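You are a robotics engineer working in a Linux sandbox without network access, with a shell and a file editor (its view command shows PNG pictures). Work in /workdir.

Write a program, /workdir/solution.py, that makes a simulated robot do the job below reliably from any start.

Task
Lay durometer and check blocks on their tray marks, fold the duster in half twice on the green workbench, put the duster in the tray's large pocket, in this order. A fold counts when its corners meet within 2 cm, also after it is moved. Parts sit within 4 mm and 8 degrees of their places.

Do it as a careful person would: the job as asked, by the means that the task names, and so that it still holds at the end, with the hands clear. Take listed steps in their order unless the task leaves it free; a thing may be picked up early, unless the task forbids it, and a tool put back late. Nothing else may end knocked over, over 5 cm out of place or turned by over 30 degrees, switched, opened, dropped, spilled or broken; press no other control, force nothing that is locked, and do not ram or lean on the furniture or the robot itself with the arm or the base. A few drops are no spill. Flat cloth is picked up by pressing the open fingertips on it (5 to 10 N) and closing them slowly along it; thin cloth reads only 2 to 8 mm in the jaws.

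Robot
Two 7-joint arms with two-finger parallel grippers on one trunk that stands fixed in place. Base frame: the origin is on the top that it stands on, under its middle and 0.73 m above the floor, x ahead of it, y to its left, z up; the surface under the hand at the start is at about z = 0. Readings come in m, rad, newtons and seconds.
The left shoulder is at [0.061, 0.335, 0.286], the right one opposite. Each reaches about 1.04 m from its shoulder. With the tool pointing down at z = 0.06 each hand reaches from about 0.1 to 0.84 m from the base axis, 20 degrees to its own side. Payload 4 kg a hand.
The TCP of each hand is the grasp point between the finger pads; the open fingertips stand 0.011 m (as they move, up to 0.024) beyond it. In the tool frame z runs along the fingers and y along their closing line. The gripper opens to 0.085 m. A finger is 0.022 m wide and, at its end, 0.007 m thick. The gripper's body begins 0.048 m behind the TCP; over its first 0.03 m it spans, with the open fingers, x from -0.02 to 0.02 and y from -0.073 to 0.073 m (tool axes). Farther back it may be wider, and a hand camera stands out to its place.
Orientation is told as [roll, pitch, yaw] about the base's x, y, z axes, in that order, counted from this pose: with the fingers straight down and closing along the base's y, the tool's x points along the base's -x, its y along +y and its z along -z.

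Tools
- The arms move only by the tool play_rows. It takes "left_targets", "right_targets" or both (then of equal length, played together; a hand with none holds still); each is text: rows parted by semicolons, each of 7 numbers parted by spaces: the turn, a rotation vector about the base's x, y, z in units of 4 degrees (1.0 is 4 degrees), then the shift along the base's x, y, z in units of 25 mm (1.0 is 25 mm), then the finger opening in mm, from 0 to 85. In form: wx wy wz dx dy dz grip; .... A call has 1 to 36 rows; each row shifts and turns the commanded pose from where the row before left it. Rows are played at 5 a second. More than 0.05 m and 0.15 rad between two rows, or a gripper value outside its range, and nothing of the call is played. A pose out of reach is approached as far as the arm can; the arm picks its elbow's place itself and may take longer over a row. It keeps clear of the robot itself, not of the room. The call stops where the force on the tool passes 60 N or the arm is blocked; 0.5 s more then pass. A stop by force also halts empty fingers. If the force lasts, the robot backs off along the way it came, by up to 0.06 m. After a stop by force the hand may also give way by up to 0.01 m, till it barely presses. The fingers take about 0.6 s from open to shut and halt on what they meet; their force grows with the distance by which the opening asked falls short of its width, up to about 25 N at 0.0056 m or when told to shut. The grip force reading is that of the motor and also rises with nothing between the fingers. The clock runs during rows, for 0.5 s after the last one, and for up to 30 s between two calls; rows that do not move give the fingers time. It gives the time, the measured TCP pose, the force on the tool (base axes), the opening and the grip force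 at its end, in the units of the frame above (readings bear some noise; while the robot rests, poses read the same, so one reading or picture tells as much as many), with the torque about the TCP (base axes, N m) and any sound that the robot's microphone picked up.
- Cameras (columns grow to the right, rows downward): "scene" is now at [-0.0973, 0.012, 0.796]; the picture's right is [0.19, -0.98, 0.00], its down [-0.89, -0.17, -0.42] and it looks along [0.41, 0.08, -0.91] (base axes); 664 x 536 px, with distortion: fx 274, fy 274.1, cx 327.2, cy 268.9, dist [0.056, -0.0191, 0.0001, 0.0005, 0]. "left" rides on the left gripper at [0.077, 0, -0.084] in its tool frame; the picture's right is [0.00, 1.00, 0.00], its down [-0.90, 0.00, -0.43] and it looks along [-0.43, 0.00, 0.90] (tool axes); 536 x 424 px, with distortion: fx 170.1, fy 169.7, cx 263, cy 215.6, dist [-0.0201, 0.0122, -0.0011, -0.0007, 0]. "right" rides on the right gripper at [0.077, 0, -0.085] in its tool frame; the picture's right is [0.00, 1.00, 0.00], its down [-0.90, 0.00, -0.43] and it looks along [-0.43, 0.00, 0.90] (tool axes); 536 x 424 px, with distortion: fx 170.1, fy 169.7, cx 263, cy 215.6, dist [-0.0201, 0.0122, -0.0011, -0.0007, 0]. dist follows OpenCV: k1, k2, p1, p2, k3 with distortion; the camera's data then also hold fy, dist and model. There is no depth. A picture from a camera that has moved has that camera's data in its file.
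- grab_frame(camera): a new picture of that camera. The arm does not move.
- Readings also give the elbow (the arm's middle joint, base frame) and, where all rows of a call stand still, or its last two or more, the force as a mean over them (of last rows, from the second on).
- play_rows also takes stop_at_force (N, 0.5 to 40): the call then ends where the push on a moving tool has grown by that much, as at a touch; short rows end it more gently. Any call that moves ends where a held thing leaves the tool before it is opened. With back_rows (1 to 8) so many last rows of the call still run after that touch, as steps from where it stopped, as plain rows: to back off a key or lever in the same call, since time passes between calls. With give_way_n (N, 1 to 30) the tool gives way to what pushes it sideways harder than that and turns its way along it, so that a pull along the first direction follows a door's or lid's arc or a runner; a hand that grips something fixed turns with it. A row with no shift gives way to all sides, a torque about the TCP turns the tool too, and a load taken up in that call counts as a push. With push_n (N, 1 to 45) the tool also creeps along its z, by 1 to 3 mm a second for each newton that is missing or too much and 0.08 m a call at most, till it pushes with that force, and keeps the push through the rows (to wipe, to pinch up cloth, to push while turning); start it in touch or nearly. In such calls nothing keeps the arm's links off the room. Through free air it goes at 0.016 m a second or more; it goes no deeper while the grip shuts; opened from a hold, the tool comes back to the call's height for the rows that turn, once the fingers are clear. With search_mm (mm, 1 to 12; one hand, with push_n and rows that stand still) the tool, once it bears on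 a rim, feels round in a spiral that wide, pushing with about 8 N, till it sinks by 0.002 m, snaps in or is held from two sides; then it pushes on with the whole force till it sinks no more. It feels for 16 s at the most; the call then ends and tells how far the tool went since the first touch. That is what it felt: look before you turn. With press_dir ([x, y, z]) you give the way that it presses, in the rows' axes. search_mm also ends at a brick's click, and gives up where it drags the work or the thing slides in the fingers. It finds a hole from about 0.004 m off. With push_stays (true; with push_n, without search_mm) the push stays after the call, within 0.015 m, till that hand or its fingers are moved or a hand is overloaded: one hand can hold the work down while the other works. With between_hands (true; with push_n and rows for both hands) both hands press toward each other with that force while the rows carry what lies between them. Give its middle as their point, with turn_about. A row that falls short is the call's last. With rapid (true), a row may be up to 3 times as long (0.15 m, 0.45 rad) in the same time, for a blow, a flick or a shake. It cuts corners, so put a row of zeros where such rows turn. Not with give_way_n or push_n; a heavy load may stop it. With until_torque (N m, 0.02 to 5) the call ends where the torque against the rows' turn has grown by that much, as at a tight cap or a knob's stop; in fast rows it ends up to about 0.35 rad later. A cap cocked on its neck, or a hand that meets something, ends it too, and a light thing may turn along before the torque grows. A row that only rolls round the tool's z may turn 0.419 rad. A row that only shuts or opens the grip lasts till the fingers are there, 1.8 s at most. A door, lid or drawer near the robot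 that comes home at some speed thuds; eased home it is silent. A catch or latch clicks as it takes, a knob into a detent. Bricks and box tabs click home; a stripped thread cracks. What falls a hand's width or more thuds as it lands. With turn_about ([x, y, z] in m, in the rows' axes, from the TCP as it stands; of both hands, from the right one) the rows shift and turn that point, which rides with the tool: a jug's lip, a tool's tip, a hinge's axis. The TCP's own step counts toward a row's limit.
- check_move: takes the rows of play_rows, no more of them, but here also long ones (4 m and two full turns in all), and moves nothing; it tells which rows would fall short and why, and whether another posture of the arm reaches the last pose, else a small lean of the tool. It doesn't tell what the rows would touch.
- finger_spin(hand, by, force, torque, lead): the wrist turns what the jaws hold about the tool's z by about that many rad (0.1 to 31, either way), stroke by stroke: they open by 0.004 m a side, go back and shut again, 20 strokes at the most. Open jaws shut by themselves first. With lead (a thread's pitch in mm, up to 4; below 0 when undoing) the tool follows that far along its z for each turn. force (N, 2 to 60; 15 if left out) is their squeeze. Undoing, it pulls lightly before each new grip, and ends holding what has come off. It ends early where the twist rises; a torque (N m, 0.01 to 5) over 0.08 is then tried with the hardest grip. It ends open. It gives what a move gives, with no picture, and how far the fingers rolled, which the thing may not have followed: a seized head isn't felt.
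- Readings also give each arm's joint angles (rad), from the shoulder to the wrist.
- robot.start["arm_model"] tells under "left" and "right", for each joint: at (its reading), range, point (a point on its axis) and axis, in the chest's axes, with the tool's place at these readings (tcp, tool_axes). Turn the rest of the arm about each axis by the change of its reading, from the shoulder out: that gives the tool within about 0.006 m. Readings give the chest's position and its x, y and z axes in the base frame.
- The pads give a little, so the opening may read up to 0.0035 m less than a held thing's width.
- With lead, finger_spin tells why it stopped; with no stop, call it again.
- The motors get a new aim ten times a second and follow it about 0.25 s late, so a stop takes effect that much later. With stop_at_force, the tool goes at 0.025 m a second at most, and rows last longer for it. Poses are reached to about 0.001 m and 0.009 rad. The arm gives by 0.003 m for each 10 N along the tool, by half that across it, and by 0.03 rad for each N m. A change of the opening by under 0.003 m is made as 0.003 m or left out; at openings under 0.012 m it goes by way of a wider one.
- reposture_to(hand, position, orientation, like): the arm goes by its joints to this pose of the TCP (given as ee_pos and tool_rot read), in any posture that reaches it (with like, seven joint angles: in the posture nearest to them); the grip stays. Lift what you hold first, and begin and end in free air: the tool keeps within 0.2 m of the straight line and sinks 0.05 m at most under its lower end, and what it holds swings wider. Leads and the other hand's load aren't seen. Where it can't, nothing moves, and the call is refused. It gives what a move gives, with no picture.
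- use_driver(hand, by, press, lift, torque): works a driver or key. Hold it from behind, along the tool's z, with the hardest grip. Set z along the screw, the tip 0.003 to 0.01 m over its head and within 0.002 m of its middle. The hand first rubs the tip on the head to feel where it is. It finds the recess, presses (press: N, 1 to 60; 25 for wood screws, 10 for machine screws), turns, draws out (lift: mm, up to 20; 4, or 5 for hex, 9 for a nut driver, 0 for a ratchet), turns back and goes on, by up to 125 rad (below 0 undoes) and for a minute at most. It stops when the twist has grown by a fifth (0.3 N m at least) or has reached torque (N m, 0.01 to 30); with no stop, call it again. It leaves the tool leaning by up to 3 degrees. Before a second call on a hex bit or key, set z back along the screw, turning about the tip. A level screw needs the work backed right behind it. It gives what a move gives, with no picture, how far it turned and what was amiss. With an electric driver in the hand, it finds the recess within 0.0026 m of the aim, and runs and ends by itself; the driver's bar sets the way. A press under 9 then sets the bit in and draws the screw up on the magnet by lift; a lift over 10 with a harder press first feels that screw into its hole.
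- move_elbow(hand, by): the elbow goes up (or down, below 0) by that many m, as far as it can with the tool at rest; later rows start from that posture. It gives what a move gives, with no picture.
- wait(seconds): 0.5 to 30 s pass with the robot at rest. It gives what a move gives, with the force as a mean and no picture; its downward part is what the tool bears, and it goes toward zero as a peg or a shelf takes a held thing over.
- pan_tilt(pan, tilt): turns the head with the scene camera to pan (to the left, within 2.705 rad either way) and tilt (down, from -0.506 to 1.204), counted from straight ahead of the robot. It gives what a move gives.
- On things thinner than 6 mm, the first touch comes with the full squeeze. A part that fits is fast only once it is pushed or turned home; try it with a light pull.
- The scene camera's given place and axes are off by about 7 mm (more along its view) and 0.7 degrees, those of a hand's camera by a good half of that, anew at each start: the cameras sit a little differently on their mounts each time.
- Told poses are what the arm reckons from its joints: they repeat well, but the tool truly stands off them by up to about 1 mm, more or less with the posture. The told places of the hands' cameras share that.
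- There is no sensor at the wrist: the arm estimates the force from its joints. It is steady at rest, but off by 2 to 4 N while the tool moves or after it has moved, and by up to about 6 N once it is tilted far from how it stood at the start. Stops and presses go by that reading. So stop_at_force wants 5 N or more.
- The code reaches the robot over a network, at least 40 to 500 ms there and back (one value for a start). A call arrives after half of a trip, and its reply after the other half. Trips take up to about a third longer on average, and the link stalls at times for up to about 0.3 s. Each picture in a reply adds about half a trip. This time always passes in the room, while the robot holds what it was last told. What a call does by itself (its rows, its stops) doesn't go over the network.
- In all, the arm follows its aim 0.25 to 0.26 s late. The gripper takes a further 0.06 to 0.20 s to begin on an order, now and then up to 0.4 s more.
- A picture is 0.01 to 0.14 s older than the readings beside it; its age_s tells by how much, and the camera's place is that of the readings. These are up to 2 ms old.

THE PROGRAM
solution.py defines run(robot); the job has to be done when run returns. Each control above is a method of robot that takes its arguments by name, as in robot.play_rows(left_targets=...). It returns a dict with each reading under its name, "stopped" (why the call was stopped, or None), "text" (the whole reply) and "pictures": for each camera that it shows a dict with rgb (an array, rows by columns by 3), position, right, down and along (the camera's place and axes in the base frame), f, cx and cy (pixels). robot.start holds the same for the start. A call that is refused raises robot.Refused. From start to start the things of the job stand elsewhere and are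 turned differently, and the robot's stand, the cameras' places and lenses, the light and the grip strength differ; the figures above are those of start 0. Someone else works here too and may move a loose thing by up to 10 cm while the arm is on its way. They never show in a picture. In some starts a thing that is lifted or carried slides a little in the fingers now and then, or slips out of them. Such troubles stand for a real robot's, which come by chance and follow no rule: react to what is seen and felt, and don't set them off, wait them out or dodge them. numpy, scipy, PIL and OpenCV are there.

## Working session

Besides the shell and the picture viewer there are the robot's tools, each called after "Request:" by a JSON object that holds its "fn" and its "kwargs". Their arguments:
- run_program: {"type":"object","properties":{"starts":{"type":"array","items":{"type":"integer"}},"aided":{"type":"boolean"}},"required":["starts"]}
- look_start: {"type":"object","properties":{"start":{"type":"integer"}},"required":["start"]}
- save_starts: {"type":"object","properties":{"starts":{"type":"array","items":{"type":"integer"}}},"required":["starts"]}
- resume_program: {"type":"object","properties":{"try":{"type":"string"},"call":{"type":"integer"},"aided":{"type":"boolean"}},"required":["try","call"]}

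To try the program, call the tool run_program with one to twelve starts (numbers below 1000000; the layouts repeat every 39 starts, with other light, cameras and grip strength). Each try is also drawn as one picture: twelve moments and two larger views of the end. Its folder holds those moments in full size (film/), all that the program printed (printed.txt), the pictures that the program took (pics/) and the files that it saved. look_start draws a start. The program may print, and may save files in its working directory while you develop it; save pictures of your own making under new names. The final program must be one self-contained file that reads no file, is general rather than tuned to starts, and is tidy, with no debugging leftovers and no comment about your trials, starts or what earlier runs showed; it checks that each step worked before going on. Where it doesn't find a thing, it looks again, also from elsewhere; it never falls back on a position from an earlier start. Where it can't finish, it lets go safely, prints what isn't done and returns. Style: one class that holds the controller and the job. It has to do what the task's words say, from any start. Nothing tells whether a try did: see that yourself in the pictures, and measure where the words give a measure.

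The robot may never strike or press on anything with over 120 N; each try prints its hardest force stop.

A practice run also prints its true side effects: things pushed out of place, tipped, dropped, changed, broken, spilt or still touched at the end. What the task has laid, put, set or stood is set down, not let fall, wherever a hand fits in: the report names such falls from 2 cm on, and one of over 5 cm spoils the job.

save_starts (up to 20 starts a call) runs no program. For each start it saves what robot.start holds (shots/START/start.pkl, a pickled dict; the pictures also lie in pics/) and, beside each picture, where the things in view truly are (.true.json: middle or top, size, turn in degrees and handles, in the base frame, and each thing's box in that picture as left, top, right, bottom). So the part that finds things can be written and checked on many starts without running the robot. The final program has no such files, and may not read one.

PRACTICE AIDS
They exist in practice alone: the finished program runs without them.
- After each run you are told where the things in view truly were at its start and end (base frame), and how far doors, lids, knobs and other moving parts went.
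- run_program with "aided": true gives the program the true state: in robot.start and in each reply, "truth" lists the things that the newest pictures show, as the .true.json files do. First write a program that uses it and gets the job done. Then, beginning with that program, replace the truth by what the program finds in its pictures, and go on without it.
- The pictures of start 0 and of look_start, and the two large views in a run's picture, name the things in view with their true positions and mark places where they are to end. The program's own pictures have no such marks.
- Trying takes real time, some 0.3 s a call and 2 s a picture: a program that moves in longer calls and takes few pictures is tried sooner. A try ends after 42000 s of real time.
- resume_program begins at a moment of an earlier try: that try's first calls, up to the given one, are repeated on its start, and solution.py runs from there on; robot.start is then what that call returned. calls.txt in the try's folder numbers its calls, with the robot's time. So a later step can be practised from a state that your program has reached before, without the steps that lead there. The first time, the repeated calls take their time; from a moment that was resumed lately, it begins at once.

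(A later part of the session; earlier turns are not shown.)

```bash
cd /workdir; wc -l src/*.py; cat src/h_fold.py
```

```text
  303 src/a_head.py
  160 src/c_motion.py
  310 src/d_vision.py
  329 src/e_parts.py
  180 src/f_cloth.py
  114 src/g_unfold.py
  151 src/h_fold.py
   37 src/i_job.py
 1584 total

    # --------------------------------------------------------------- folding

    def slide(self, spots, *stations):
        """Presses on the duster at the spots and takes it along. A station tells where their middle is then, and how far it has turned."""
        middle, opening = np.mean(list(spots.values()), axis=0), 70.0 / len(spots)

        def pins(centre, turn):
            return {hand: Pinch(centre + (spot - middle) @ frame(turn), LEVEL, PI + turn - stations[-1][1] / len(spots), opening)
                    for hand, spot in spots.items()}

        self.travel({**self.parking("left"), **{hand: self.jaws(hand, pin, opening, 0.045) for hand, pin in pins(middle, 0.0).items()}})
        heights = self.press(pins(middle, 0.0), 0.025)
        path = [(pins(*station), 0.002) for station in stations] + [(pins(*stations[-1]), lift) for lift in (0.003, 0.012, 0.05)]
        self.move({hand: [self.jaws(hand, pin[hand], opening, heights[hand] + lift) for pin, lift in path] for hand in spots},
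                  step=0.02, pressing=True)

    def push_out(self, tips):
        """Slides the duster until these two corners hang over the bench's far edge."""
        across = tips["left"] - tips["right"]
        middle = (tips["left"] + tips["right"]) / 2 + 0.06 * normal(unit(across))
        spots = {hand: middle + SENSE[hand] * 0.35 * across for hand in HANDS} if across[1] > 0.75 * SIDE else {"right": middle}
        self.slide(spots, (np.array([self.far_edge + OVERHANG - 0.06, self.workplace()]), PI / 2 - heading(across)))

    def turn_strip(self, strip):
        """Turns the strip by a quarter, so that its right end hangs over the bench's edge."""
        aside, beyond = (strip.half[1] - 0.06) * normal(towards(strip.angle)), OVERHANG - strip.half[1]
        self.slide({hand: strip.middle + SENSE[hand] * aside for hand in HANDS},
                   *[(np.array([self.far_edge + ahead, self.workplace()]), turn - strip.angle)
                     for ahead, turn in ((-0.18, 0.3), (-0.2, 0.65), (-0.205, 1.0), (-0.19, 1.3), (-0.17, PI / 2), (beyond, PI / 2))])

    def turn_packet(self, packet):
        """Turns the folded duster by a quarter, so that its loose corners hang over the bench's edge."""
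        self.slide({"right": packet.middle}, *[(np.array([self.far_edge + ahead, self.workplace()]), -PI / 2 - packet.angle)
                                               for ahead in (-0.15, OVERHANG - packet.half[1])])

    def sideways(self, hand, tip, slant, roll=0.0, splay=None, opening=0.0):
        """The waypoint of a hand that points in from its own side, with the lower fingertip at this place. It splays so as to reach."""
        for swing in sorted(SPLAY + np.linspace(-0.6, 0.6, 13), key=lambda angle: abs(angle - SPLAY)) if splay is None else [splay]:
            tilt, yaw = -slant * normal(towards(-SENSE[hand] * (PI / 2 + swing))), PI - SENSE[hand] * (swing + roll)
            axes = attitude(yaw, tilt)
            position = tip + axes[:, 1] * np.sign(axes[2, 1]) * opening / 2000 - axes[:, 2] * tip_depth(opening)
            if self.strain(hand, position, tilt) == 0:
                break
        return way(position, yaw, opening, tilt)

    def overhang(self, hand, guess):
        """Where the tip of a corner that hangs over the bench's far edge would be if it were level."""
        edge = self.outline(self.look(hand), guess, 0.12, 0.001)
        side = np.median([SENSE[hand] * (SENSE[hand] * edge[np.abs(edge[:, 0] - self.far_edge + inside) < 0.002, 1]).max()
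                          for inside in np.arange(0.002, 0.019, 0.004)])
        return np.array([edge[np.abs(edge[:, 1] - side) < 0.02, 0].max() - 0.003, side])

    def scoop(self, tips, path, **options):
        """Moves the hands beside the bench's edge. The path tells how far they are in from the duster's sides, how high and how open."""
        self.move({hand: [self.sideways(hand, np.array([self.far_edge + CLEARANCE, tip[1] - SENSE[hand] * inside, z]), SLANT, 0.0, SPLAY, opening)
                          for inside, z, opening in path] for hand, tip in tips.items()}, **options)

    def clamp(self, width):
        """Takes the two corners that hang over the bench's far edge by their faces."""
        inside = BITE * math.sin(SLANT)
        under = [(-0.03, 0.05, 70.0), (-0.02, -0.038, 70.0), (inside, -0.038, 70.0), (inside, -0.014, 60.0)]
        shut = [(inside, -0.004, 44.0), (inside, -0.002, 28.0), (inside, -0.001, 14.0), (BITE, 0.0, 0.0)]
        for _ in range(4):
            self.travel({hand: self.viewpoint(hand, point, 0.09, PI)
                         for hand, point in self.abreast(self.far_edge + 0.09, self.workplace(), max(width, 0.2)).items()})
            tips = {hand: self.overhang(hand, guess) for hand, guess in self.abreast(self.far_edge, self.workplace(), width).items()}
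            span = tips["left"][1] - tips["right"][1]
            if abs(span - width) > 0.025:
                raise Setback("its corners do not lie flat at the bench's edge")
            if any(abs(tip[0] - self.far_edge - OVERHANG) > 0.009 for tip in tips.values()):
                self.push_out(tips)
                continue
            self.scoop(tips, under + shut, step=[0.045, 0.03, 0.02, 0.01] + [0.006] * 4, hold=2)
            if all(self.has_cloth(hand) for hand in HANDS):
                return Clamp(tips["left"][1] - span / 2, span - 2 * BITE - 0.003,
                             {hand: tip[0] - self.far_edge - CLEARANCE for hand, tip in tips.items()})
            self.scoop(tips, under[::-1], step=0.02)
        raise Setback("its corners were not caught")

    def clamped(self, points, height, *stance):
        return {hand: self.sideways(hand, at(point, height), *stance) for hand, point in points.items()}

    def lead(self, clamp, *stations, **options):
        """Takes the clamped corners along. A station tells how far beyond the bench's edge they are, how high, and how the hands stand."""
        self.convey(*[self.clamped(self.abreast(self.far_edge + ahead, clamp.y, clamp.span), *rest) for ahead, *rest in stations],
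                    pressing=True, **options)

    def lower_corners(self, clamp, ahead, forward):
        """The tips of the corners that lie about so far from the bench's edge and point this way, or None if they aren't pointed."""
        corners = {hand: corner_of(self.outline(self.look(hand), guess, 0.12, 0.001), guess, unit((-forward, -SENSE[hand])))
                   for hand, guess in self.abreast(self.far_edge + ahead, clamp.y, clamp.span + 2 * BITE).items()}
        pointed = all(corner and is_sharp(corner, 1.7) for corner in corners.values())
        return {hand: corner.tip for hand, corner in corners.items()} if pointed else None

    def lay_on(self, clamp, tips, forward, height, stance, opening):
        """Sets the clamped corners down on these places, and draws the fingers out from under them."""
        points = {hand: tip - (forward * (clamp.excess[hand] - 0.003), SENSE[hand] * BITE) for hand, tip in tips.items()}
        middle = (points["left"] + points["right"]) / 2
        points = {hand: middle + unit(point - middle) * min(distance(point, middle), clamp.span / 2) for hand, point in points.items()}
        self.convey(self.clamped({hand: point - (0.012 * forward, 0.0) for hand, point in points.items()}, height + 0.03, *stance),
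                    self.clamped(points, height, *stance), step=0.015, pressing=True)
        self.move({hand: [self.sideways(hand, at(point + out * towards(SENSE[hand] * (PI / 2 - stance[2])), height + rise), *stance, opening)
                          for out, rise in ((0.0, 0.0), (0.0, 0.0), (0.015, 0.004), (0.03, 0.012), (0.04, 0.06))]
                   for hand, point in points.items()}, step=0.012, pressing=True)

    def fold_sheet(self):
        """Hangs the duster up by its far corners, draws its lower half in over the bench's edge, and lays the upper half back onto it."""
        clamp = self.clamp(SIDE)
        self.lead(clamp, (0.018, 0.04, SLANT, 0.3, SPLAY))
        for _ in range(3):
            self.lead(clamp, (0.025, 0.2, SLANT, 1.0), (0.04, 0.345, SLANT, 1.2), hold=2)
            self.lead(clamp, (0.04, 0.25, SLANT, 1.3), (-0.08, 0.175, SLANT, 1.3), (-0.23, 0.155, SLANT, 1.3))
            self.lead(clamp, (-0.17, 0.145, SLANT, 1.1), (-0.11, 0.085, SLANT, 0.5), step=0.025)
            tips = self.lower_corners(clamp, -0.035, 1)
            if tips:
                return self.lay_on(clamp, tips, 1, 0.01, (0.8, 0.0, SPLAY), 16.0)
        raise Setback("its lower corners do not lie flat")

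    def fold_strip(self):
        """Lays the strip's far end over onto its near end."""
        clamp = self.clamp(SIDE / 2)
        self.lead(clamp, (-0.005, 0.035, SLANT, 0.3, SPLAY), (-0.067, 0.105, SLANT, 0.8, 0.2), (-0.137, 0.16, SLANT, 1.3, 0.3),
                  (-0.197, 0.14, 0.95, 1.8, 0.4), (-0.242, 0.09, 0.8, 2.1, 0.5), step=0.025)
        tips = self.lower_corners(clamp, OVERHANG - SIDE, -1)
        if tips is None:
            raise Setback("its near end does not lie flat")
        self.lay_on(clamp, tips, -1, 0.011, (0.65, 2.4, 0.5), 30.0)

    def checked(self, sheet, size):
        """A folded duster is no larger than its size, and fills it, only if its corners meet."""
        if np.abs(2 * sheet.half - size).max() > 0.022 or max(corner.blunt for corner in sheet.corners) > 0.03:
            raise Setback("its corners do not meet")
        return sheet

    def folded(self, inside, size, height):
        """The folded duster that lies about so far from the bench's edge, as seen from this height."""
        return self.checked(self.sheet(np.array([self.far_edge - inside, self.workplace()]), height), size)

    def lift_in(self):
        """Hangs the folded duster up by its far corners and lays it into the pocket."""
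        clamp, pocket = self.clamp(SIDE / 2), self.in_tray(POCKET)
        self.lead(clamp, (0.018, 0.04, SLANT, 0.3, SPLAY), (-0.04, 0.2, 0.8, 1.1))
        clamp, ahead = clamp._replace(y=pocket[1]), pocket[0] - self.far_edge
        self.lead(clamp, (ahead - 0.07, 0.22, 0.8, 1.2), hold=2)
        self.lead(clamp, (ahead - 0.085, 0.17, 0.8, 1.2), (ahead - 0.01, 0.1, 0.7, 0.7), step=0.025)
        self.lay_on(clamp, self.abreast(pocket[0] + SIDE / 4, pocket[1], SIDE / 2), 1, POCKET_FLOOR + 0.012, (0.55, 0.0, SPLAY), 24.0)
        edge = self.outline_in_tray(self.look_at("left", pocket, 0.2, ahead=0.06))
        if edge is None or outside(edge, self.pocket_outline()).max() > 0.005:
            raise Setback("it does not lie in the pocket")
        self.checked(sheet_of(edge), (SIDE / 2, SIDE / 2))
```

```bash
cd /workdir; cat src/a_head.py; cat src/i_job.py
```

```text
import math
from collections import namedtuple

import cv2
import numpy as np
from scipy.optimize import least_squares
from scipy.spatial.transform import Rotation

PI = math.pi
HANDS = ("left", "right")
SENSE = {"left": 1, "right": -1}
DOWN = np.diag([-1.0, 1.0, -1.0])
UP = np.array([0.0, 0.0, 1.0])
LEVEL = np.zeros(2)

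# The robot
SHOULDER = {"left": np.array([0.061, 0.335, 0.286]), "right": np.array([0.061, -0.335, 0.286])}
POSTS = np.array([[0.0, 0.0], [0.061, 0.335], [0.061, -0.335]])
UPPER_ARM, FOREARM, TOOL = 0.421, 0.314, 0.31
FINGERTIP = np.array([0.011, 0.007])
CAMERA_OFFSET = 0.077
CRUISE, CARRY, STEEPEST = 0.11, 0.042, 0.87
PARKING = {"left": np.array([0.42, 0.44, 0.22]), "right": np.array([0.33, -0.60, 0.22])}

# The parts. Their own x runs along the label or from the dial to the foot; the jaws close across it.
# A block that has tumbled falls onto its next face once it is tipped by a certain angle. Of a part that leans on
# something only the rough place is known.
Shape = namedtuple("Shape", "length width height grip_along grip_height radius tipping")
BLOCK = Shape(0.030, 0.030, 0.020, 0.0, 0.0095, 0.022, 0.0)
ON_SIDE, UPSIDE_DOWN = BLOCK._replace(length=0.020, height=0.030, tipping=0.87), BLOCK._replace(tipping=1.25)
SHAPES = {"durometer": Shape(0.103, 0.026, 0.024, 0.011, 0.004, 0.057, 0.0), "yellow": BLOCK, "red": BLOCK, "blue": BLOCK}
BLOCKS = ("yellow", "red", "blue")
ASKEW = {"durometer": Shape(0.103, 0.026, 0.04, 0.0, 0.004, 0.07, 0.0), **dict.fromkeys(BLOCKS, Shape(0.036, 0.036, 0.04, 0.0, 0.004, 0.03, 0.0))}
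DIAL_RADIUS, DIAL_OFFSET = 0.023, 0.0265

# The tray. Its x runs along the row of marks and its y from the marks to the pocket.
TRAY_HALF = np.array([0.125, 0.155])
POCKET_FLOOR, RECESS_FLOOR, FOAM, RIM = 0.008, 0.011, 0.017, 0.03
MARKS = {"durometer": (-0.055, -0.107), "yellow": (0.020, -0.107), "red": (0.0585, -0.107), "blue": (0.097, -0.107)}
POCKET, POCKET_HALF = np.array([0.0, 0.043]), np.array([0.117, 0.104])

# The duster. To be spread it is held by a pleat, which the jaws gather from an opening (mm): NIP as a rule, TOP for
# the upper of two layers. To be folded it is slid so far that it overhangs the bench, and clamped by its faces: the
# fingers come in from its sides, at a SLANT from the vertical, with a CLEARANCE from the bench, and take a BITE of it.
SIDE = 0.33
NIP, TOP = 52.0, 40.0
OVERHANG, CLEARANCE, BITE = 0.029, 0.015, 0.024
SLANT, SPLAY = 1.05, 0.1

# Ranges of hue, saturation and value in pictures balanced so that the bench has BENCH_RGB.
BENCH_RGB = np.array([0.53, 0.59, 0.43])
COLOURS = {
    "green": ((62, 115), (0.13, 0.50), (0.20, 2.0)),
    "orange": ((17, 37), (0.62, 1.0), (0.12, 2.0)),
    "yellow": ((40, 60), (0.55, 1.0), (0.22, 2.0)),
    "red": ((-15, 18), (0.50, 1.0), (0.12, 2.0)),
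    "blue": ((190, 240), (0.25, 1.0), (0.10, 2.0)),
    "teal": ((124, 190), (0.15, 1.0), (0.10, 0.6)),
    "white": ((-60, 300), (0.0, 0.33), (0.55, 2.0)),
    "dark": ((-60, 300), (0.0, 1.0), (0.0, 0.40)),
}

View = namedtuple("View", "rgb place axes lens")
Plan = namedtuple("Plan", "grid rgb hsv seen step")
Place = namedtuple("Place", "point angle base shape", defaults=[None])
Grasp = namedtuple("Grasp", "hand yaw pitch width final")
Hold = namedtuple("Hold", "hand name shape width pitch offset turn")
Corner = namedtuple("Corner", "tip inward angle blunt")
Pinch = namedtuple("Pinch", "anchor outward yaw opening")
Clamp = namedtuple("Clamp", "y span excess")
Sheet = namedtuple("Sheet", "edge middle half angle corners")


def wrap(angle, period=2 * PI):
    return (angle + period / 2) % period - period / 2


def unit(vector):
    vector = np.asarray(vector, float)
    return vector / max(np.linalg.norm(vector), 1e-9)


def distance(a, b):
    return np.linalg.norm(np.asarray(a)[..., :2] - np.asarray(b)[..., :2], axis=-1)


def heading(vector):
    return math.atan2(vector[1], vector[0])


def towards(angle):
    return np.array([math.cos(angle), math.sin(angle)])


def normal(vector):
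    return np.array([-vector[1], vector[0]])


def frame(angle):
    """Rows: the two level axes of something that is turned by this angle."""
    return np.array([towards(angle), normal(towards(angle))])


def at(point, z):
    return np.array([point[0], point[1], z])


def outside(points, corners):
    """About how far the points lie outside the convex hull of the corners; below 0 inside."""
    corners = np.asarray(corners)
    hull = corners[cv2.convexHull(corners.astype(np.float32), returnPoints=False)[:, 0]]
    sides = np.roll(hull, -1, axis=0) - hull
    normals = np.stack([sides[:, 1], -sides[:, 0]], 1) / np.maximum(np.linalg.norm(sides, axis=1), 1e-9)[:, None]
    return (np.asarray(points)[..., :2] @ normals.T - (hull * normals).sum(1)).max(-1)


def rectangle(centre, half, angle):
    return centre + (np.array([[1, 1], [-1, 1], [-1, -1], [1, -1]]) * half) @ frame(angle)


def tip_depth(opening):
    """How far the fingertips stand beyond the TCP at this opening (mm)."""
    return 0.024 - 0.013 * (opening / 85.0) ** 2.3


def attitude(yaw, tilt):
    """Tool axes for a turn about the vertical followed by a lean (a level rotation vector)."""
    return (Rotation.from_rotvec([tilt[0], tilt[1], 0]) * Rotation.from_rotvec([0, 0, yaw])).as_matrix() @ DOWN


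def way(position=None, yaw=None, grip=None, tilt=None):
    """A waypoint. What is left out stays as it is; the lean is then the least that reaches."""
    return position, yaw, grip, tilt


def project(view, points):
    """The pixels at which points of the base frame appear."""
    local = (points - view.place) @ view.axes.T
    depth = np.maximum(local[..., 2], 1e-3)
    x, y = np.clip(local[..., 0] / depth, -2.5, 2.5), np.clip(local[..., 1] / depth, -2.5, 2.5)
    fx, fy, cx, cy, k1, k2, p1, p2, k3 = view.lens
    r2 = x * x + y * y
    radial = 1 + r2 * (k1 + r2 * (k2 + r2 * k3))
    pixels = np.stack([fx * (x * radial + 2 * p1 * x * y + p2 * (r2 + 2 * x * x)) + cx,
                       fy * (y * radial + 2 * p2 * x * y + p1 * (r2 + 2 * y * y)) + cy], -1)
    return np.where((r2 < 3.6)[..., None], pixels, -1.0)


def along_ray(view, points, z_from, z_to):
    """Where the lines of sight through points at one height pass another height."""
    return view.place[:2] + (points - view.place[:2]) * (view.place[2] - z_to) / (view.place[2] - z_from)


def plan_view(view, centre, half, z, step):
    """The picture redrawn as a map of the level plane at height z."""
    half = np.broadcast_to(half, 2)
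    xs, ys = (centre[k] + np.arange(-half[k], half[k], step) for k in (0, 1))
    grid = np.stack(np.meshgrid(xs, ys, indexing="ij"), -1)
    pixels = project(view, np.dstack([grid, np.full(grid.shape[:2], z)])).astype(np.float32)
    rgb = cv2.remap(view.rgb, pixels, None, cv2.INTER_LINEAR)
    hsv = cv2.cvtColor(rgb, cv2.COLOR_RGB2HSV)
    hsv[..., 0] = (hsv[..., 0] + 60) % 360 - 60
    seen = ((pixels > 1) & (pixels < np.array(view.rgb.shape[1::-1]) - 2)).all(-1)
    return Plan(grid, rgb, hsv, seen, step)


def coloured(plan, *colours):
    mask = np.zeros_like(plan.seen)
    for colour in colours:
        low, high = np.array(COLOURS[colour]).T
        mask |= ((plan.hsv >= low) & (plan.hsv <= high)).all(-1)
    return mask & plan.seen


def grown(plan, mask, by):
    """The mask widened by a length, or narrowed if that is below 0."""
    size = 2 * max(1, round(abs(by) / plan.step)) + 1
    kernel = cv2.getStructuringElement(cv2.MORPH_ELLIPSE, (size, size))
    return (cv2.dilate if by > 0 else cv2.erode)(mask.astype(np.uint8), kernel) > 0


def opened(plan, mask, by):
    return grown(plan, grown(plan, mask, -by), by)


def closed(plan, mask, by):
    return grown(plan, grown(plan, mask, by), -by)


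def patches(plan, mask, least, most=np.inf):
    """The connected patches of a mask whose area lies between the limits, holes filled, largest first."""
    contours = cv2.findContours(mask.astype(np.uint8), cv2.RETR_EXTERNAL, cv2.CHAIN_APPROX_NONE)[0]
    areas = [(cv2.contourArea(contour) + len(contour) / 2) * plan.step ** 2 for contour in contours]
    return [cv2.drawContours(np.zeros(mask.shape, np.uint8), contours, int(k), 1, -1) > 0
            for k in np.argsort(areas)[::-1] if least <= areas[k] <= most]


def contour(plan, patch):
    """The points along the patch's edge, in order."""
    longest = max(cv2.findContours(patch.astype(np.uint8), cv2.RETR_EXTERNAL, cv2.CHAIN_APPROX_NONE)[0], key=len)
    return plan.grid[longest[:, 0, 1], longest[:, 0, 0]]


def rim(plan, patch):
    return patch & ~grown(plan, patch, -plan.step)


def share_around(plan, patch, mask, near=0.003, far=0.010):
    """Which share of the patch's surroundings the mask covers."""
    return mask[grown(plan, patch, far) & ~grown(plan, patch, near)].mean()


def main_axis(points, weights=None):
    return np.linalg.eigh(np.cov(points.T, aweights=weights))[1][:, 1]


def share(edge):
    """Which share of the spread duster's area an outline encloses."""
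    return cv2.contourArea(edge.astype(np.float32)) / SIDE ** 2


def sheet_of(edge):
    """The rectangle that fits an outline best. Its corners run from far left by near left to far right."""
    middle, sides, degrees = cv2.minAreaRect(edge.astype(np.float32))
    quarters = round(degrees / 90)
    fit = least_squares(lambda x: outside(edge, rectangle(x[:2], x[2:4], x[4])),
                        [*middle, *np.roll(sides, quarters) / 2, math.radians(degrees - 90 * quarters)],
                        x_scale=[1, 1, 1, 1, 6], loss="cauchy", f_scale=0.002).x
    middle, half, angle = fit[:2], fit[2:4], fit[4]
    return Sheet(edge, middle, half, angle, [Corner(tip, towards(angle + (2 * k - 3) * PI / 4), PI / 2, distance(edge, tip).min())
                                             for k, tip in enumerate(rectangle(middle, half, angle))])


def corner_of(edge, guess, inward, reach=0.06):
    """The corner of an outline near the guess, with the angle of its flanks and how far the tip falls short of their crossing."""
    near = np.flatnonzero(distance(edge, guess) < reach)
    if len(near) == 0:
        return None
    for _ in range(3):
        index = near[(edge[near] @ inward).argmin()]
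        flanks = []
        for sense in (1, -1):
            run = np.roll(edge, -index, axis=0)[::sense]
            lengths = np.maximum.accumulate(distance(run, edge[index]))
            flank = run[(lengths > 0.022) & (lengths < 0.075)]
            if len(flank) < 5:
                return None
            axis = main_axis(flank)
            flanks.append((flank.mean(0), axis * np.sign(axis @ (flank.mean(0) - edge[index]))))
        (first, along_first), (second, along_second) = flanks
        inward = unit(along_first + along_second)
    tip = edge[near[edge[near] @ inward < edge[index] @ inward + 0.002]].mean(0)
    tip += inward * ((edge[index] - tip) @ inward)
    crossing = first + along_first * np.linalg.lstsq(np.array([along_first, -along_second]).T, second - first, rcond=None)[0][0]
    return Corner(tip, inward, math.acos(np.clip(along_first @ along_second, -1, 1)), distance(tip, crossing))


def sharp_corners(edge):
    """The square and pointed corners of an outline."""
    polygon = cv2.approxPolyDP(edge.astype(np.float32), 0.006, True)[:, 0]
    corners = []
    for before, point, after in zip(np.roll(polygon, 1, axis=0), polygon, np.roll(polygon, -1, axis=0)):
        inward = unit(unit(before - point) + unit(after - point))
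        corner = corner_of(edge, point, inward, 0.02) if inward @ (edge.mean(0) - point) > 0 else None
        if corner and is_sharp(corner, 2.0) and all(distance(corner.tip, other.tip) > 0.03 for other in corners):
            corners.append(corner)
    return corners


def is_sharp(corner, slack=1.0):
    return abs(corner.angle - PI / 2) < 0.2 * slack and corner.blunt < 0.007 * slack


def far_tips(sheet):
    """The tips of the far corners of a duster that lies spread, with a straight side between them. None if it doesn't."""
    left, right = (corner_of(sheet.edge, corner.tip, corner.inward) for corner in sheet.corners[::3])
    spread = share(sheet.edge) > 0.8 and abs(sheet.angle) < 0.3 and all(corner and is_sharp(corner, 1.5) for corner in (left, right))
    return {"left": left.tip, "right": right.tip} if spread and distance(left.tip, right.tip) > SIDE - 0.018 else None


def straight_sides(edge):
    """Pairs of corners with a straight edge between them, of which one is pointed, and that edge's length."""
    steps, sides = np.arange(0.01, SIDE, 0.01), []
    for corner in sharp_corners(edge):
        for sense in (1, -1):
            flank = towards(heading(corner.inward) + sense * corner.angle / 2)
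            for reach in (0.14, 0.22):
                flank = unit(edge[distance(edge, corner.tip + reach * flank).argmin()] - corner.tip)
            gaps = distance((corner.tip + steps[:, None] * flank)[:, None], edge).min(1)
            length = steps[np.argmax(np.append(gaps[:-1] > 0.012, True))]
            inward, end = towards(heading(flank) - sense * 3 * PI / 4), corner.tip + SIDE * flank
            tip = edge[distance(edge, end).argmin()]
            sides.append((corner, Corner(tip, inward, PI / 2, distance(tip, end)), length))
    return sides


class Setback(Exception):
    """A step did not work out as it should."""


TROUBLES = (Setback, ValueError, IndexError, cv2.error)



    # --------------------------------------------------------------- the job

    def put_away(self):
        self.find_far_edge()
        for _ in range(8):
            tips = self.spread_out()
            try:
                self.push_out(tips)
                self.fold_sheet()
                self.turn_strip(self.folded(0.12, (SIDE / 2, SIDE), 0.2))
                self.fold_strip()
                self.find_tray_by_parts()
                self.turn_packet(self.folded(0.22, (SIDE / 2, SIDE / 2), 0.15))
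                return self.lift_in()
            except TROUBLES as setback:
                print("duster: %s" % setback)
                self.put_down()
        raise Setback("its folds did not come out right")

    def run(self):
        steps = [(self.survey, "finding the things"), (self.lay_parts, "laying the parts on their marks"),
                 (self.put_away, "folding the duster and putting it into the pocket")]
        try:
            while steps:
                steps[0][0]()
                steps.pop(0)
        except (*TROUBLES, self.robot.Refused) as setback:
            print("Not done: %s (%s)" % ("; ".join(words for _, words in steps), setback))
            if any(self.has_cloth(hand) for hand in HANDS) and not self.hold:
                self.put_down()
            self.recover()
        self.travel(self.parking(*HANDS))


def run(robot):
    Job(robot).run()
```

```bash
cd /workdir; cat src/c_motion.py; cat src/f_cloth.py
```

```text
class Job:
    def __init__(self, robot):
        self.robot = robot
        self.state = dict(robot.start)
        self.grip = {hand: min(85.0, 1000 * robot.start[hand + "_width"]) for hand in HANDS}
        self.aim = {}
        self.mounts = {camera: np.zeros(6) for camera in robot.start["pictures"]}
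        self.gains = {camera: self.balance(camera, picture) for camera, picture in robot.start["pictures"].items()}
        self.calibrated = set()
        self.bench = self.far_edge = self.tray = self.heap = self.sight = self.hold = None
        self.places, self.finger_side = {}, {}

    # ------------------------------------------------------------------ arms

    def position(self, hand):
        return np.array(self.state[hand + "_ee_pos"])

    def width(self, hand):
        return self.state[hand + "_width"]

    def azimuth(self, hand, point):
        return heading(np.asarray(point)[:2] - SHOULDER[hand][:2])

    def radius(self, hand, point):
        return distance(point, SHOULDER[hand])

    def pose(self, hand):
        """Position, yaw and lean. The yaw is unwrapped so that it follows the last joint."""
        turn = Rotation.from_euler("xyz", self.state[hand + "_tool_rot"]).as_matrix()
        tilt = unit(np.cross(UP, turn[:, 2])) * math.acos(min(1.0, turn[2, 2]))
        yaw = heading((Rotation.from_rotvec(-tilt).as_matrix() @ turn)[:, 0])
        position = self.position(hand)
        azimuth = self.azimuth(hand, position)
        forearm = heading(position + TOOL * turn[:, 2] - self.state[hand + "_elbow"])
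        roll = self.state[hand + "_joint angles"][6]
        guess = PI + azimuth + wrap(forearm - azimuth) + (-roll if hand == "left" else roll)
        guess = self.aim[hand][3] if hand in self.aim and turn[2, 2] < 0.9 else guess
        return np.array([*position, guess + wrap(yaw - guess), tilt[0], tilt[1]])

    def easy_yaw(self, hand, point):
        """The yaw at which the last joint is in the middle of its range."""
        return self.azimuth(hand, point) + PI + (-0.35 if hand == "left" else 0.35)

    def yaw_for(self, hand, point, yaw, period=PI):
        """Of the equivalent yaws, one well within the wrist's range and near the present one."""
        easy, now = self.easy_yaw(hand, point), self.pose(hand)[3]
        choices = [yaw + k * period for k in range(-8, 9)]
        return min(choices, key=lambda y: abs(y - now) + 20 * max(0.0, abs(y - easy) - 2.15))

    def strain(self, hand, position, tilt):
        """How far the wrist is outside the range that the arm reaches with ease, 0 inside."""
        along = attitude(0.0, tilt)[:, 2]
        wrist = np.asarray(position) - TOOL * along - SHOULDER[hand]
        level, span = math.hypot(wrist[0], wrist[1]), np.linalg.norm(wrist)
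        bend = (span ** 2 + FOREARM ** 2 - UPPER_ARM ** 2) / (2 * span * FOREARM)
        slope = math.atan2(wrist[2], level) - math.acos(np.clip(bend, -1, 1))
        forearm = at(unit(wrist[:2]) * math.cos(slope), math.sin(slope))
        kink = math.acos(np.clip(forearm @ along, -1, 1))
        return max(0.0, 0.262 - span, span - 0.70, 0.2 * (kink - 1.85))

    def lean(self, hand, position, axis=None):
        """The least lean about the given level axis (else away from the shoulder) that reaches."""
        if axis is None:
            axis = -normal(towards(self.azimuth(hand, position)))
        tilts = [sign * angle * axis for angle in np.arange(0, 1.0, 0.02) for sign in (1, -1)]
        strains = []
        for tilt in tilts:
            strains.append(self.strain(hand, position[:3], tilt))
            if strains[-1] == 0:
                break
        return tilts[int(np.argmin(strains))]

    def move(self, paths, step=0.045, turn=0.135, hold=0, pressing=False, **options):
        """Takes the hands through their waypoints together. True if they came to the last ones.

        A hand that presses on something lags its aim, so its rows count from that aim.
        """
        paths = {hand: path if isinstance(path, list) else [path] for hand, path in paths.items()}
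        aim = {hand: self.aim[hand] if pressing else self.pose(hand) for hand in paths}
        rows = {hand: [] for hand in paths}
        for k in range(max(len(path) for path in paths.values())):
            goals, count = {}, 1
            for hand, path in paths.items():
                goal = aim[hand].copy()
                if k < len(path):
                    position, yaw, grip, tilt = path[k]
                    goal[:3] = goal[:3] if position is None else position
                    goal[3] = goal[3] if yaw is None else yaw
                    if tilt is not None or position is not None:
                        goal[4:] = self.lean(hand, goal) if tilt is None else tilt
                    self.grip[hand] = self.grip[hand] if grip is None else grip
                goals[hand], change = goal, goal - aim[hand]
                length = step[k] if isinstance(step, list) else step
                count = max(count, math.ceil(np.linalg.norm(change[:3]) / length),
                            math.ceil(np.linalg.norm(change[3:]) / turn))
            for hand, goal in goals.items():
                poses = np.linspace(aim[hand], goal, count + 1)
                for a, b in zip(poses, poses[1:]):
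                    spin = Rotation.from_matrix(attitude(b[3], b[4:]) @ attitude(a[3], a[4:]).T).as_rotvec()
                    rows[hand].append([*np.degrees(spin) / 4, *(b[:3] - a[:3]) / 0.025, self.grip[hand]])
                aim[hand] = goal
        for hand in rows:
            rows[hand] += [[0] * 6 + [self.grip[hand]]] * hold
        self.aim.update(aim)
        return self.play(rows, **options) and all(self.arrived(hand) for hand in paths)

    def play(self, rows, **options):
        for first in range(0, len(next(iter(rows.values()))), 36):
            targets = {hand + "_targets": ";".join(" ".join("%.4f" % v for v in row) for row in part[first:first + 36])
                       for hand, part in rows.items()}
            self.state.update(self.robot.play_rows(**targets, **options))
            if self.state["stopped"]:
                return False
        return True

    def arrived(self, hand):
        miss = self.pose(hand) - self.aim[hand]
        return np.linalg.norm(miss[:3]) < 0.008 and np.abs(miss[3:]).max() < 0.06

    def line(self, hand, start, goal, yaw_from, yaw_to):
        """Positions and yaws along a straight line, on which the last joint turns evenly."""
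        points = np.linspace(start, goal, math.ceil(distance(start, goal) / 0.09) + 2)[:, :3]
        twists = np.linspace(yaw_from - self.easy_yaw(hand, start), yaw_to - self.easy_yaw(hand, goal), len(points))
        return [(point, self.easy_yaw(hand, point) + twist) for point, twist in zip(points, twists)][1:]

    def travel(self, goals):
        """Takes empty hands to their waypoints, above everything that lies on the bench."""
        paths = {}
        for hand, (position, yaw, grip, tilt) in goals.items():
            now = self.pose(hand)
            floor = CRUISE if distance(now, position) > 0.12 else min(CRUISE, position[2])
            start, end = at(now, max(now[2], floor)), at(position, max(position[2], floor))
            stations = self.line(hand, start, end, now[3], now[3] if yaw is None else yaw)[:-1]
            paths[hand] = [way(start, tilt=now[4:])] * int(start[2] > now[2] + 0.035)
            paths[hand] += [way(point, turn, grip) for point, turn in stations] + [way(position, yaw, grip, tilt)]
        arrived = not paths or self.move(paths, step=0.049, turn=0.145, hold=1)
        for hand in paths:
            if self.position(hand)[2] > 0.2:
                self.raise_elbow(hand)
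        return arrived

    def raise_elbow(self, hand):
        """Restores the usual posture, elbow above the line to the hand, if the arm has drifted from it."""
        joints, position = self.state[hand + "_joint angles"], self.position(hand)
        if joints[1] < -0.2 or abs(joints[2]) > 1.1:
            azimuth = self.azimuth(hand, position)
            roll = (self.pose(hand)[3] - PI - azimuth) * (-1 if hand == "left" else 1)
            try:
                self.state.update(self.robot.reposture_to(hand=hand, position=position.tolist(), orientation=self.state[hand + "_tool_rot"],
                                                          like=[-azimuth, 0.4, 0.0, joints[3], 0.0, 1.0, roll]))
            except self.robot.Refused as refusal:
                print("the %s arm keeps its posture: %s" % (hand, refusal))

    def twist(self, hand):
        return self.pose(hand)[3] - self.easy_yaw(hand, self.position(hand))

    def parking(self, *hands):
        """Waypoints out of the way, for those of the hands that are not there yet."""
        return {hand: way(PARKING[hand], self.easy_yaw(hand, PARKING[hand]) + np.clip(self.twist(hand), -1.5, 1.5))
                for hand in hands if np.linalg.norm(self.position(hand) - PARKING[hand]) > 0.02}

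    # ----------------------------------------------------- seeing the duster

    def outline(self, view, near, reach, step):
        """The points along the edge of the duster, as far as it shows on the bench, in order."""
        plan = plan_view(view, near, reach, 0.001, step)
        tray = np.vstack([self.tray_outline(), along_ray(view, self.tray_outline(), RIM, 0.0)])
        cloth = (plan.rgb[..., 1] < 0.78 * plan.rgb[..., 0]) & (plan.rgb[..., 0] > 0.12) & plan.seen
        cloth &= (outside(plan.grid, tray) > 4 * step) & (outside(plan.grid, self.bench) < 0.1)
        orange = coloured(plan, "orange")
        for patch in patches(plan, opened(plan, cloth, step), 0.001):
            if orange[patch].mean() > 0.5:
                return contour(plan, patch)
        raise Setback("it is not in sight")

    def outline_in_tray(self, view):
        """The outline of the duster where it lies on the tray's wood, which is less pure in colour. None if it doesn't."""
        plan = plan_view(view, self.in_tray(POCKET), 0.2, 0.015, 0.0015)
        red, green, blue = np.moveaxis(cv2.blur(plan.rgb, (3, 3)), -1, 0)
        cloth = opened(plan, (blue < 0.32 * red) & (green < 0.78 * red) & (red > 0.5), 0.003)
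        for patch in patches(plan, opened(plan, closed(plan, cloth, 0.006), 0.009), 0.004):
            if outside(plan.grid[patch], self.pocket_outline()).min() < -0.06:
                return contour(plan, patch)
        return None

    def whole_outline(self):
        return self.outline(self.look("scene"), (0.35, self.bench[:, 1].mean()), (0.36, 0.62), 0.003)

    def sheet(self, near, height=0.29):
        """The duster as the right hand sees it from above."""
        for _ in range(3):
            edge = self.outline(self.look_at("right", near, height, PI, 0.057), near, 0.32, 0.0015)
            middle = (edge.min(0) + edge.max(0)) / 2
            if distance(middle, near) < 0.04:
                break
            near = middle
        return sheet_of(edge)

    def locate(self):
        self.travel(self.parking(*HANDS))
        edge = self.outline_in_tray(self.look("scene"))
        if edge is not None:
            self.fetch(edge)
        return self.sheet(self.whole_outline().mean(0))

    def corner_yaw(self, hand, corner):
        return self.yaw_for(hand, corner.tip, heading(corner.inward) + (PI if hand == "right" else -PI) / 2, 2 * PI)

    def examine(self, guesses):
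        """Looks at a corner from right above it with each of the hands."""
        corners = {}
        for _ in range(3):
            self.travel({hand: self.viewpoint(hand, guess.tip, 0.1, self.corner_yaw(hand, guess)) for hand, guess in guesses.items()})
            for hand, guess in guesses.items():
                corner = corner_of(self.outline(self.look(hand), guess.tip, 0.15, 0.001), guess.tip, guess.inward)
                if corner is None:
                    raise Setback("its corner is not where it was expected")
                corners[hand] = corner if corner.inward @ guess.inward > 0.85 else corner._replace(inward=guess.inward)
            guesses = {hand: corners[hand] for hand, guess in guesses.items() if distance(corners[hand].tip, guess.tip) > 0.035}
            if not guesses:
                return corners
        raise Setback("it does not lie still")

    # --------------------------------------------------- fingers on the cloth

    def jaws(self, hand, pinch, opening, height):
        """The waypoint with the fingertips at this height and the inner finger on its anchor. The closing line stays level."""
        tilt = self.lean(hand, at(pinch.anchor + pinch.outward * pinch.opening / 4000, 0.02), normal(towards(pinch.yaw)))
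        axes = attitude(pinch.yaw, tilt)
        height += self.support(pinch.anchor) + np.abs(axes[2, :2]) @ (FINGERTIP + (0.0, opening / 2000))
        tips = at(pinch.anchor + pinch.outward * opening / 2000, height)
        return way(tips - axes[:, 2] * tip_depth(opening), pinch.yaw, opening, tilt)

    def press(self, pinches, above, start=None):
        """Sets the fingertips on the cloth, and tells the heights to aim at for a steady pressure."""
        self.move({hand: [self.jaws(hand, pinch, pinch.opening if start is None else start, height) for height in (above, min(above, 0.01), -0.001)]
                   for hand, pinch in pinches.items()}, step=[0.045, 0.03, 0.006], hold=1)
        if self.state["stopped"] or any(distance(self.position(hand), self.aim[hand]) > 0.008 for hand in pinches):
            raise Setback("the fingers did not get onto it")
        return {hand: self.position(hand)[2] - self.aim[hand][2] - 0.004 for hand in pinches}

    def gather(self, pinches, heights):
        """Closes the pressing fingers, so that a pleat rises between them."""
        self.move({hand: [self.jaws(hand, pinch, opening, heights[hand]) for opening in np.linspace(pinch.opening, 14, 8)]
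                   + [self.jaws(hand, pinch, 0, heights[hand] + 0.001)] for hand, pinch in pinches.items()}, pressing=True, hold=2)

    def has_cloth(self, hand):
        return self.grip[hand] == 0 and self.width(hand) > 0.0007

    def check_cloth(self, *hands):
        if not all(self.has_cloth(hand) for hand in hands):
            raise Setback("it is not in the fingers")

    def take_corners(self, guesses, doubled=False):
        """Pinches a corner with each of the hands. It does so again where the hold is thin, or is of both layers of a doubled duster."""
        styles = dict.fromkeys(guesses, (0.056, NIP))
        for last in (False, True):
            pinches = {hand: Pinch(corner.tip + styles[hand][0] * corner.inward, -corner.inward, self.corner_yaw(hand, corner), styles[hand][1])
                       for hand, corner in self.examine({hand: guesses[hand] for hand in styles}).items()}
            self.gather(pinches, self.press(pinches, 0.04))
            styles = {hand: (0.064, NIP) for hand in pinches if self.width(hand) < 0.0013}
            styles.update({hand: (0.059, TOP) for hand in pinches if doubled and self.width(hand) > 0.0023})
            if last or not styles:
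                break
            self.spread({hand: pinches[hand] for hand in styles})
        self.check_cloth(*guesses)

    def spread(self, pinches):
        """Opens the fingers while they press on the cloth, which smooths the pleat between them, and lifts them."""
        heights = self.press(pinches, 0.002, 0.0)
        count = round(max(pinch.opening for pinch in pinches.values()) / 6)
        self.move({hand: [self.jaws(hand, pinch, opening, heights[hand]) for opening in np.linspace(14, pinch.opening, count)]
                   for hand, pinch in pinches.items()}, pressing=True, hold=2)
        for _ in range(2):
            if self.move({hand: [self.jaws(hand, pinch, pinch.opening, height) for height in (0.012, 0.06)] for hand, pinch in pinches.items()}):
                break

    def unhand(self, *hands, opening=22.0):
        """Opens the fingers where they are and lifts them off."""
        poses = {hand: self.pose(hand) for hand in hands}
        self.move({hand: [way(grip=opening)] + [way(pose[:3] + rise * UP, tilt=pose[4:]) for rise in (0.003, 0.015, 0.07)]
                   for hand, pose in poses.items()}, step=0.03)

    def fingertips(self, hand):
        pose = self.pose(hand)
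        return pose[:3] + attitude(pose[3], pose[4:])[:, 2] * tip_depth(1000 * self.width(hand))

    def held(self, points, height, yaws=None):
        """Waypoints for hands that hold the cloth, with the fingertips over these points."""
        goals = {}
        for hand, point in points.items():
            tilt = self.lean(hand, at(point, height + tip_depth(0)))
            goals[hand] = way(at(point, height) - attitude(0.0, tilt)[:, 2] * tip_depth(0), yaws and yaws[hand], None, tilt)
        return goals

    def convey(self, *stations, step=0.035, **options):
        """Takes the cloth through the stations, and checks that it is still held."""
        self.move({hand: [station[hand] for station in stations] for hand in stations[0]}, step=step, **options)
        if self.state["stopped"]:
            raise Setback("the hands were stopped")
        self.check_cloth(*stations[0])

    def abreast(self, x, y, span):
        return {"left": np.array([x, y + span / 2]), "right": np.array([x, y - span / 2])}

    def span(self):
        return distance(self.fingertips("left"), self.fingertips("right"))

    def tauten(self, most):
        """Draws the hands apart until the cloth between them is taut, and tells at what distance it just hangs slack."""
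        apart = at(unit((self.position("left") - self.position("right"))[:2]), 0.0) * (most - self.span()) / 2
        self.move({hand: way(self.position(hand) + sense * apart, tilt=self.pose(hand)[4:]) for hand, sense in zip(HANDS, (1, -1))},
                  step=0.0025, stop_at_force=6)
        self.check_cloth(*HANDS)
        return self.span() - 0.006

    def hang(self, y, span, height, yaws=None):
        """Lifts the duster clear of the bench, with the hands side by side."""
        self.convey(self.held({hand: self.fingertips(hand)[:2] for hand in HANDS}, 0.06), self.held(self.abreast(0.42, y, span), height, yaws))

    def over_edge(self, y, span, length):
        """Stations that draw the hanging duster in over the bench's far edge, so that no corner tucks itself under."""
        return [self.held(self.abreast(self.far_edge + ahead, y, span), height)
                for ahead, height in ((0.04, length + 0.05), (0.04, 0.8 * length - 0.01), (-0.08, 0.55 * length))]

    def put_down(self):
        """Lays whatever the hands still hold of the duster on the bench, and frees them."""
        holders = [hand for hand in HANDS if self.has_cloth(hand)]
        idle = [hand for hand in HANDS if hand not in holders]
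        if idle:
            self.unhand(*idle, opening=50.0)
            self.travel(self.parking(*idle))
        if holders:
            points = self.abreast(0.32, self.workplace(), min(self.span() - 0.02, 0.24) if len(holders) == 2 else 0.0)
            points = {hand: points[hand] for hand in holders}
            height = max(self.fingertips(hand)[2] for hand in holders) + 0.05
            stations = [self.held({hand: point + (ahead, 0.0) for hand, point in points.items()}, z) for ahead, z in ((0.08, height), (0.0, 0.02))]
            self.move({hand: [way(self.position(hand) + 0.05 * UP, tilt=self.pose(hand)[4:])] + [station[hand] for station in stations]
                       for hand in holders}, step=0.035)
            self.unhand(*holders, opening=50.0)
```

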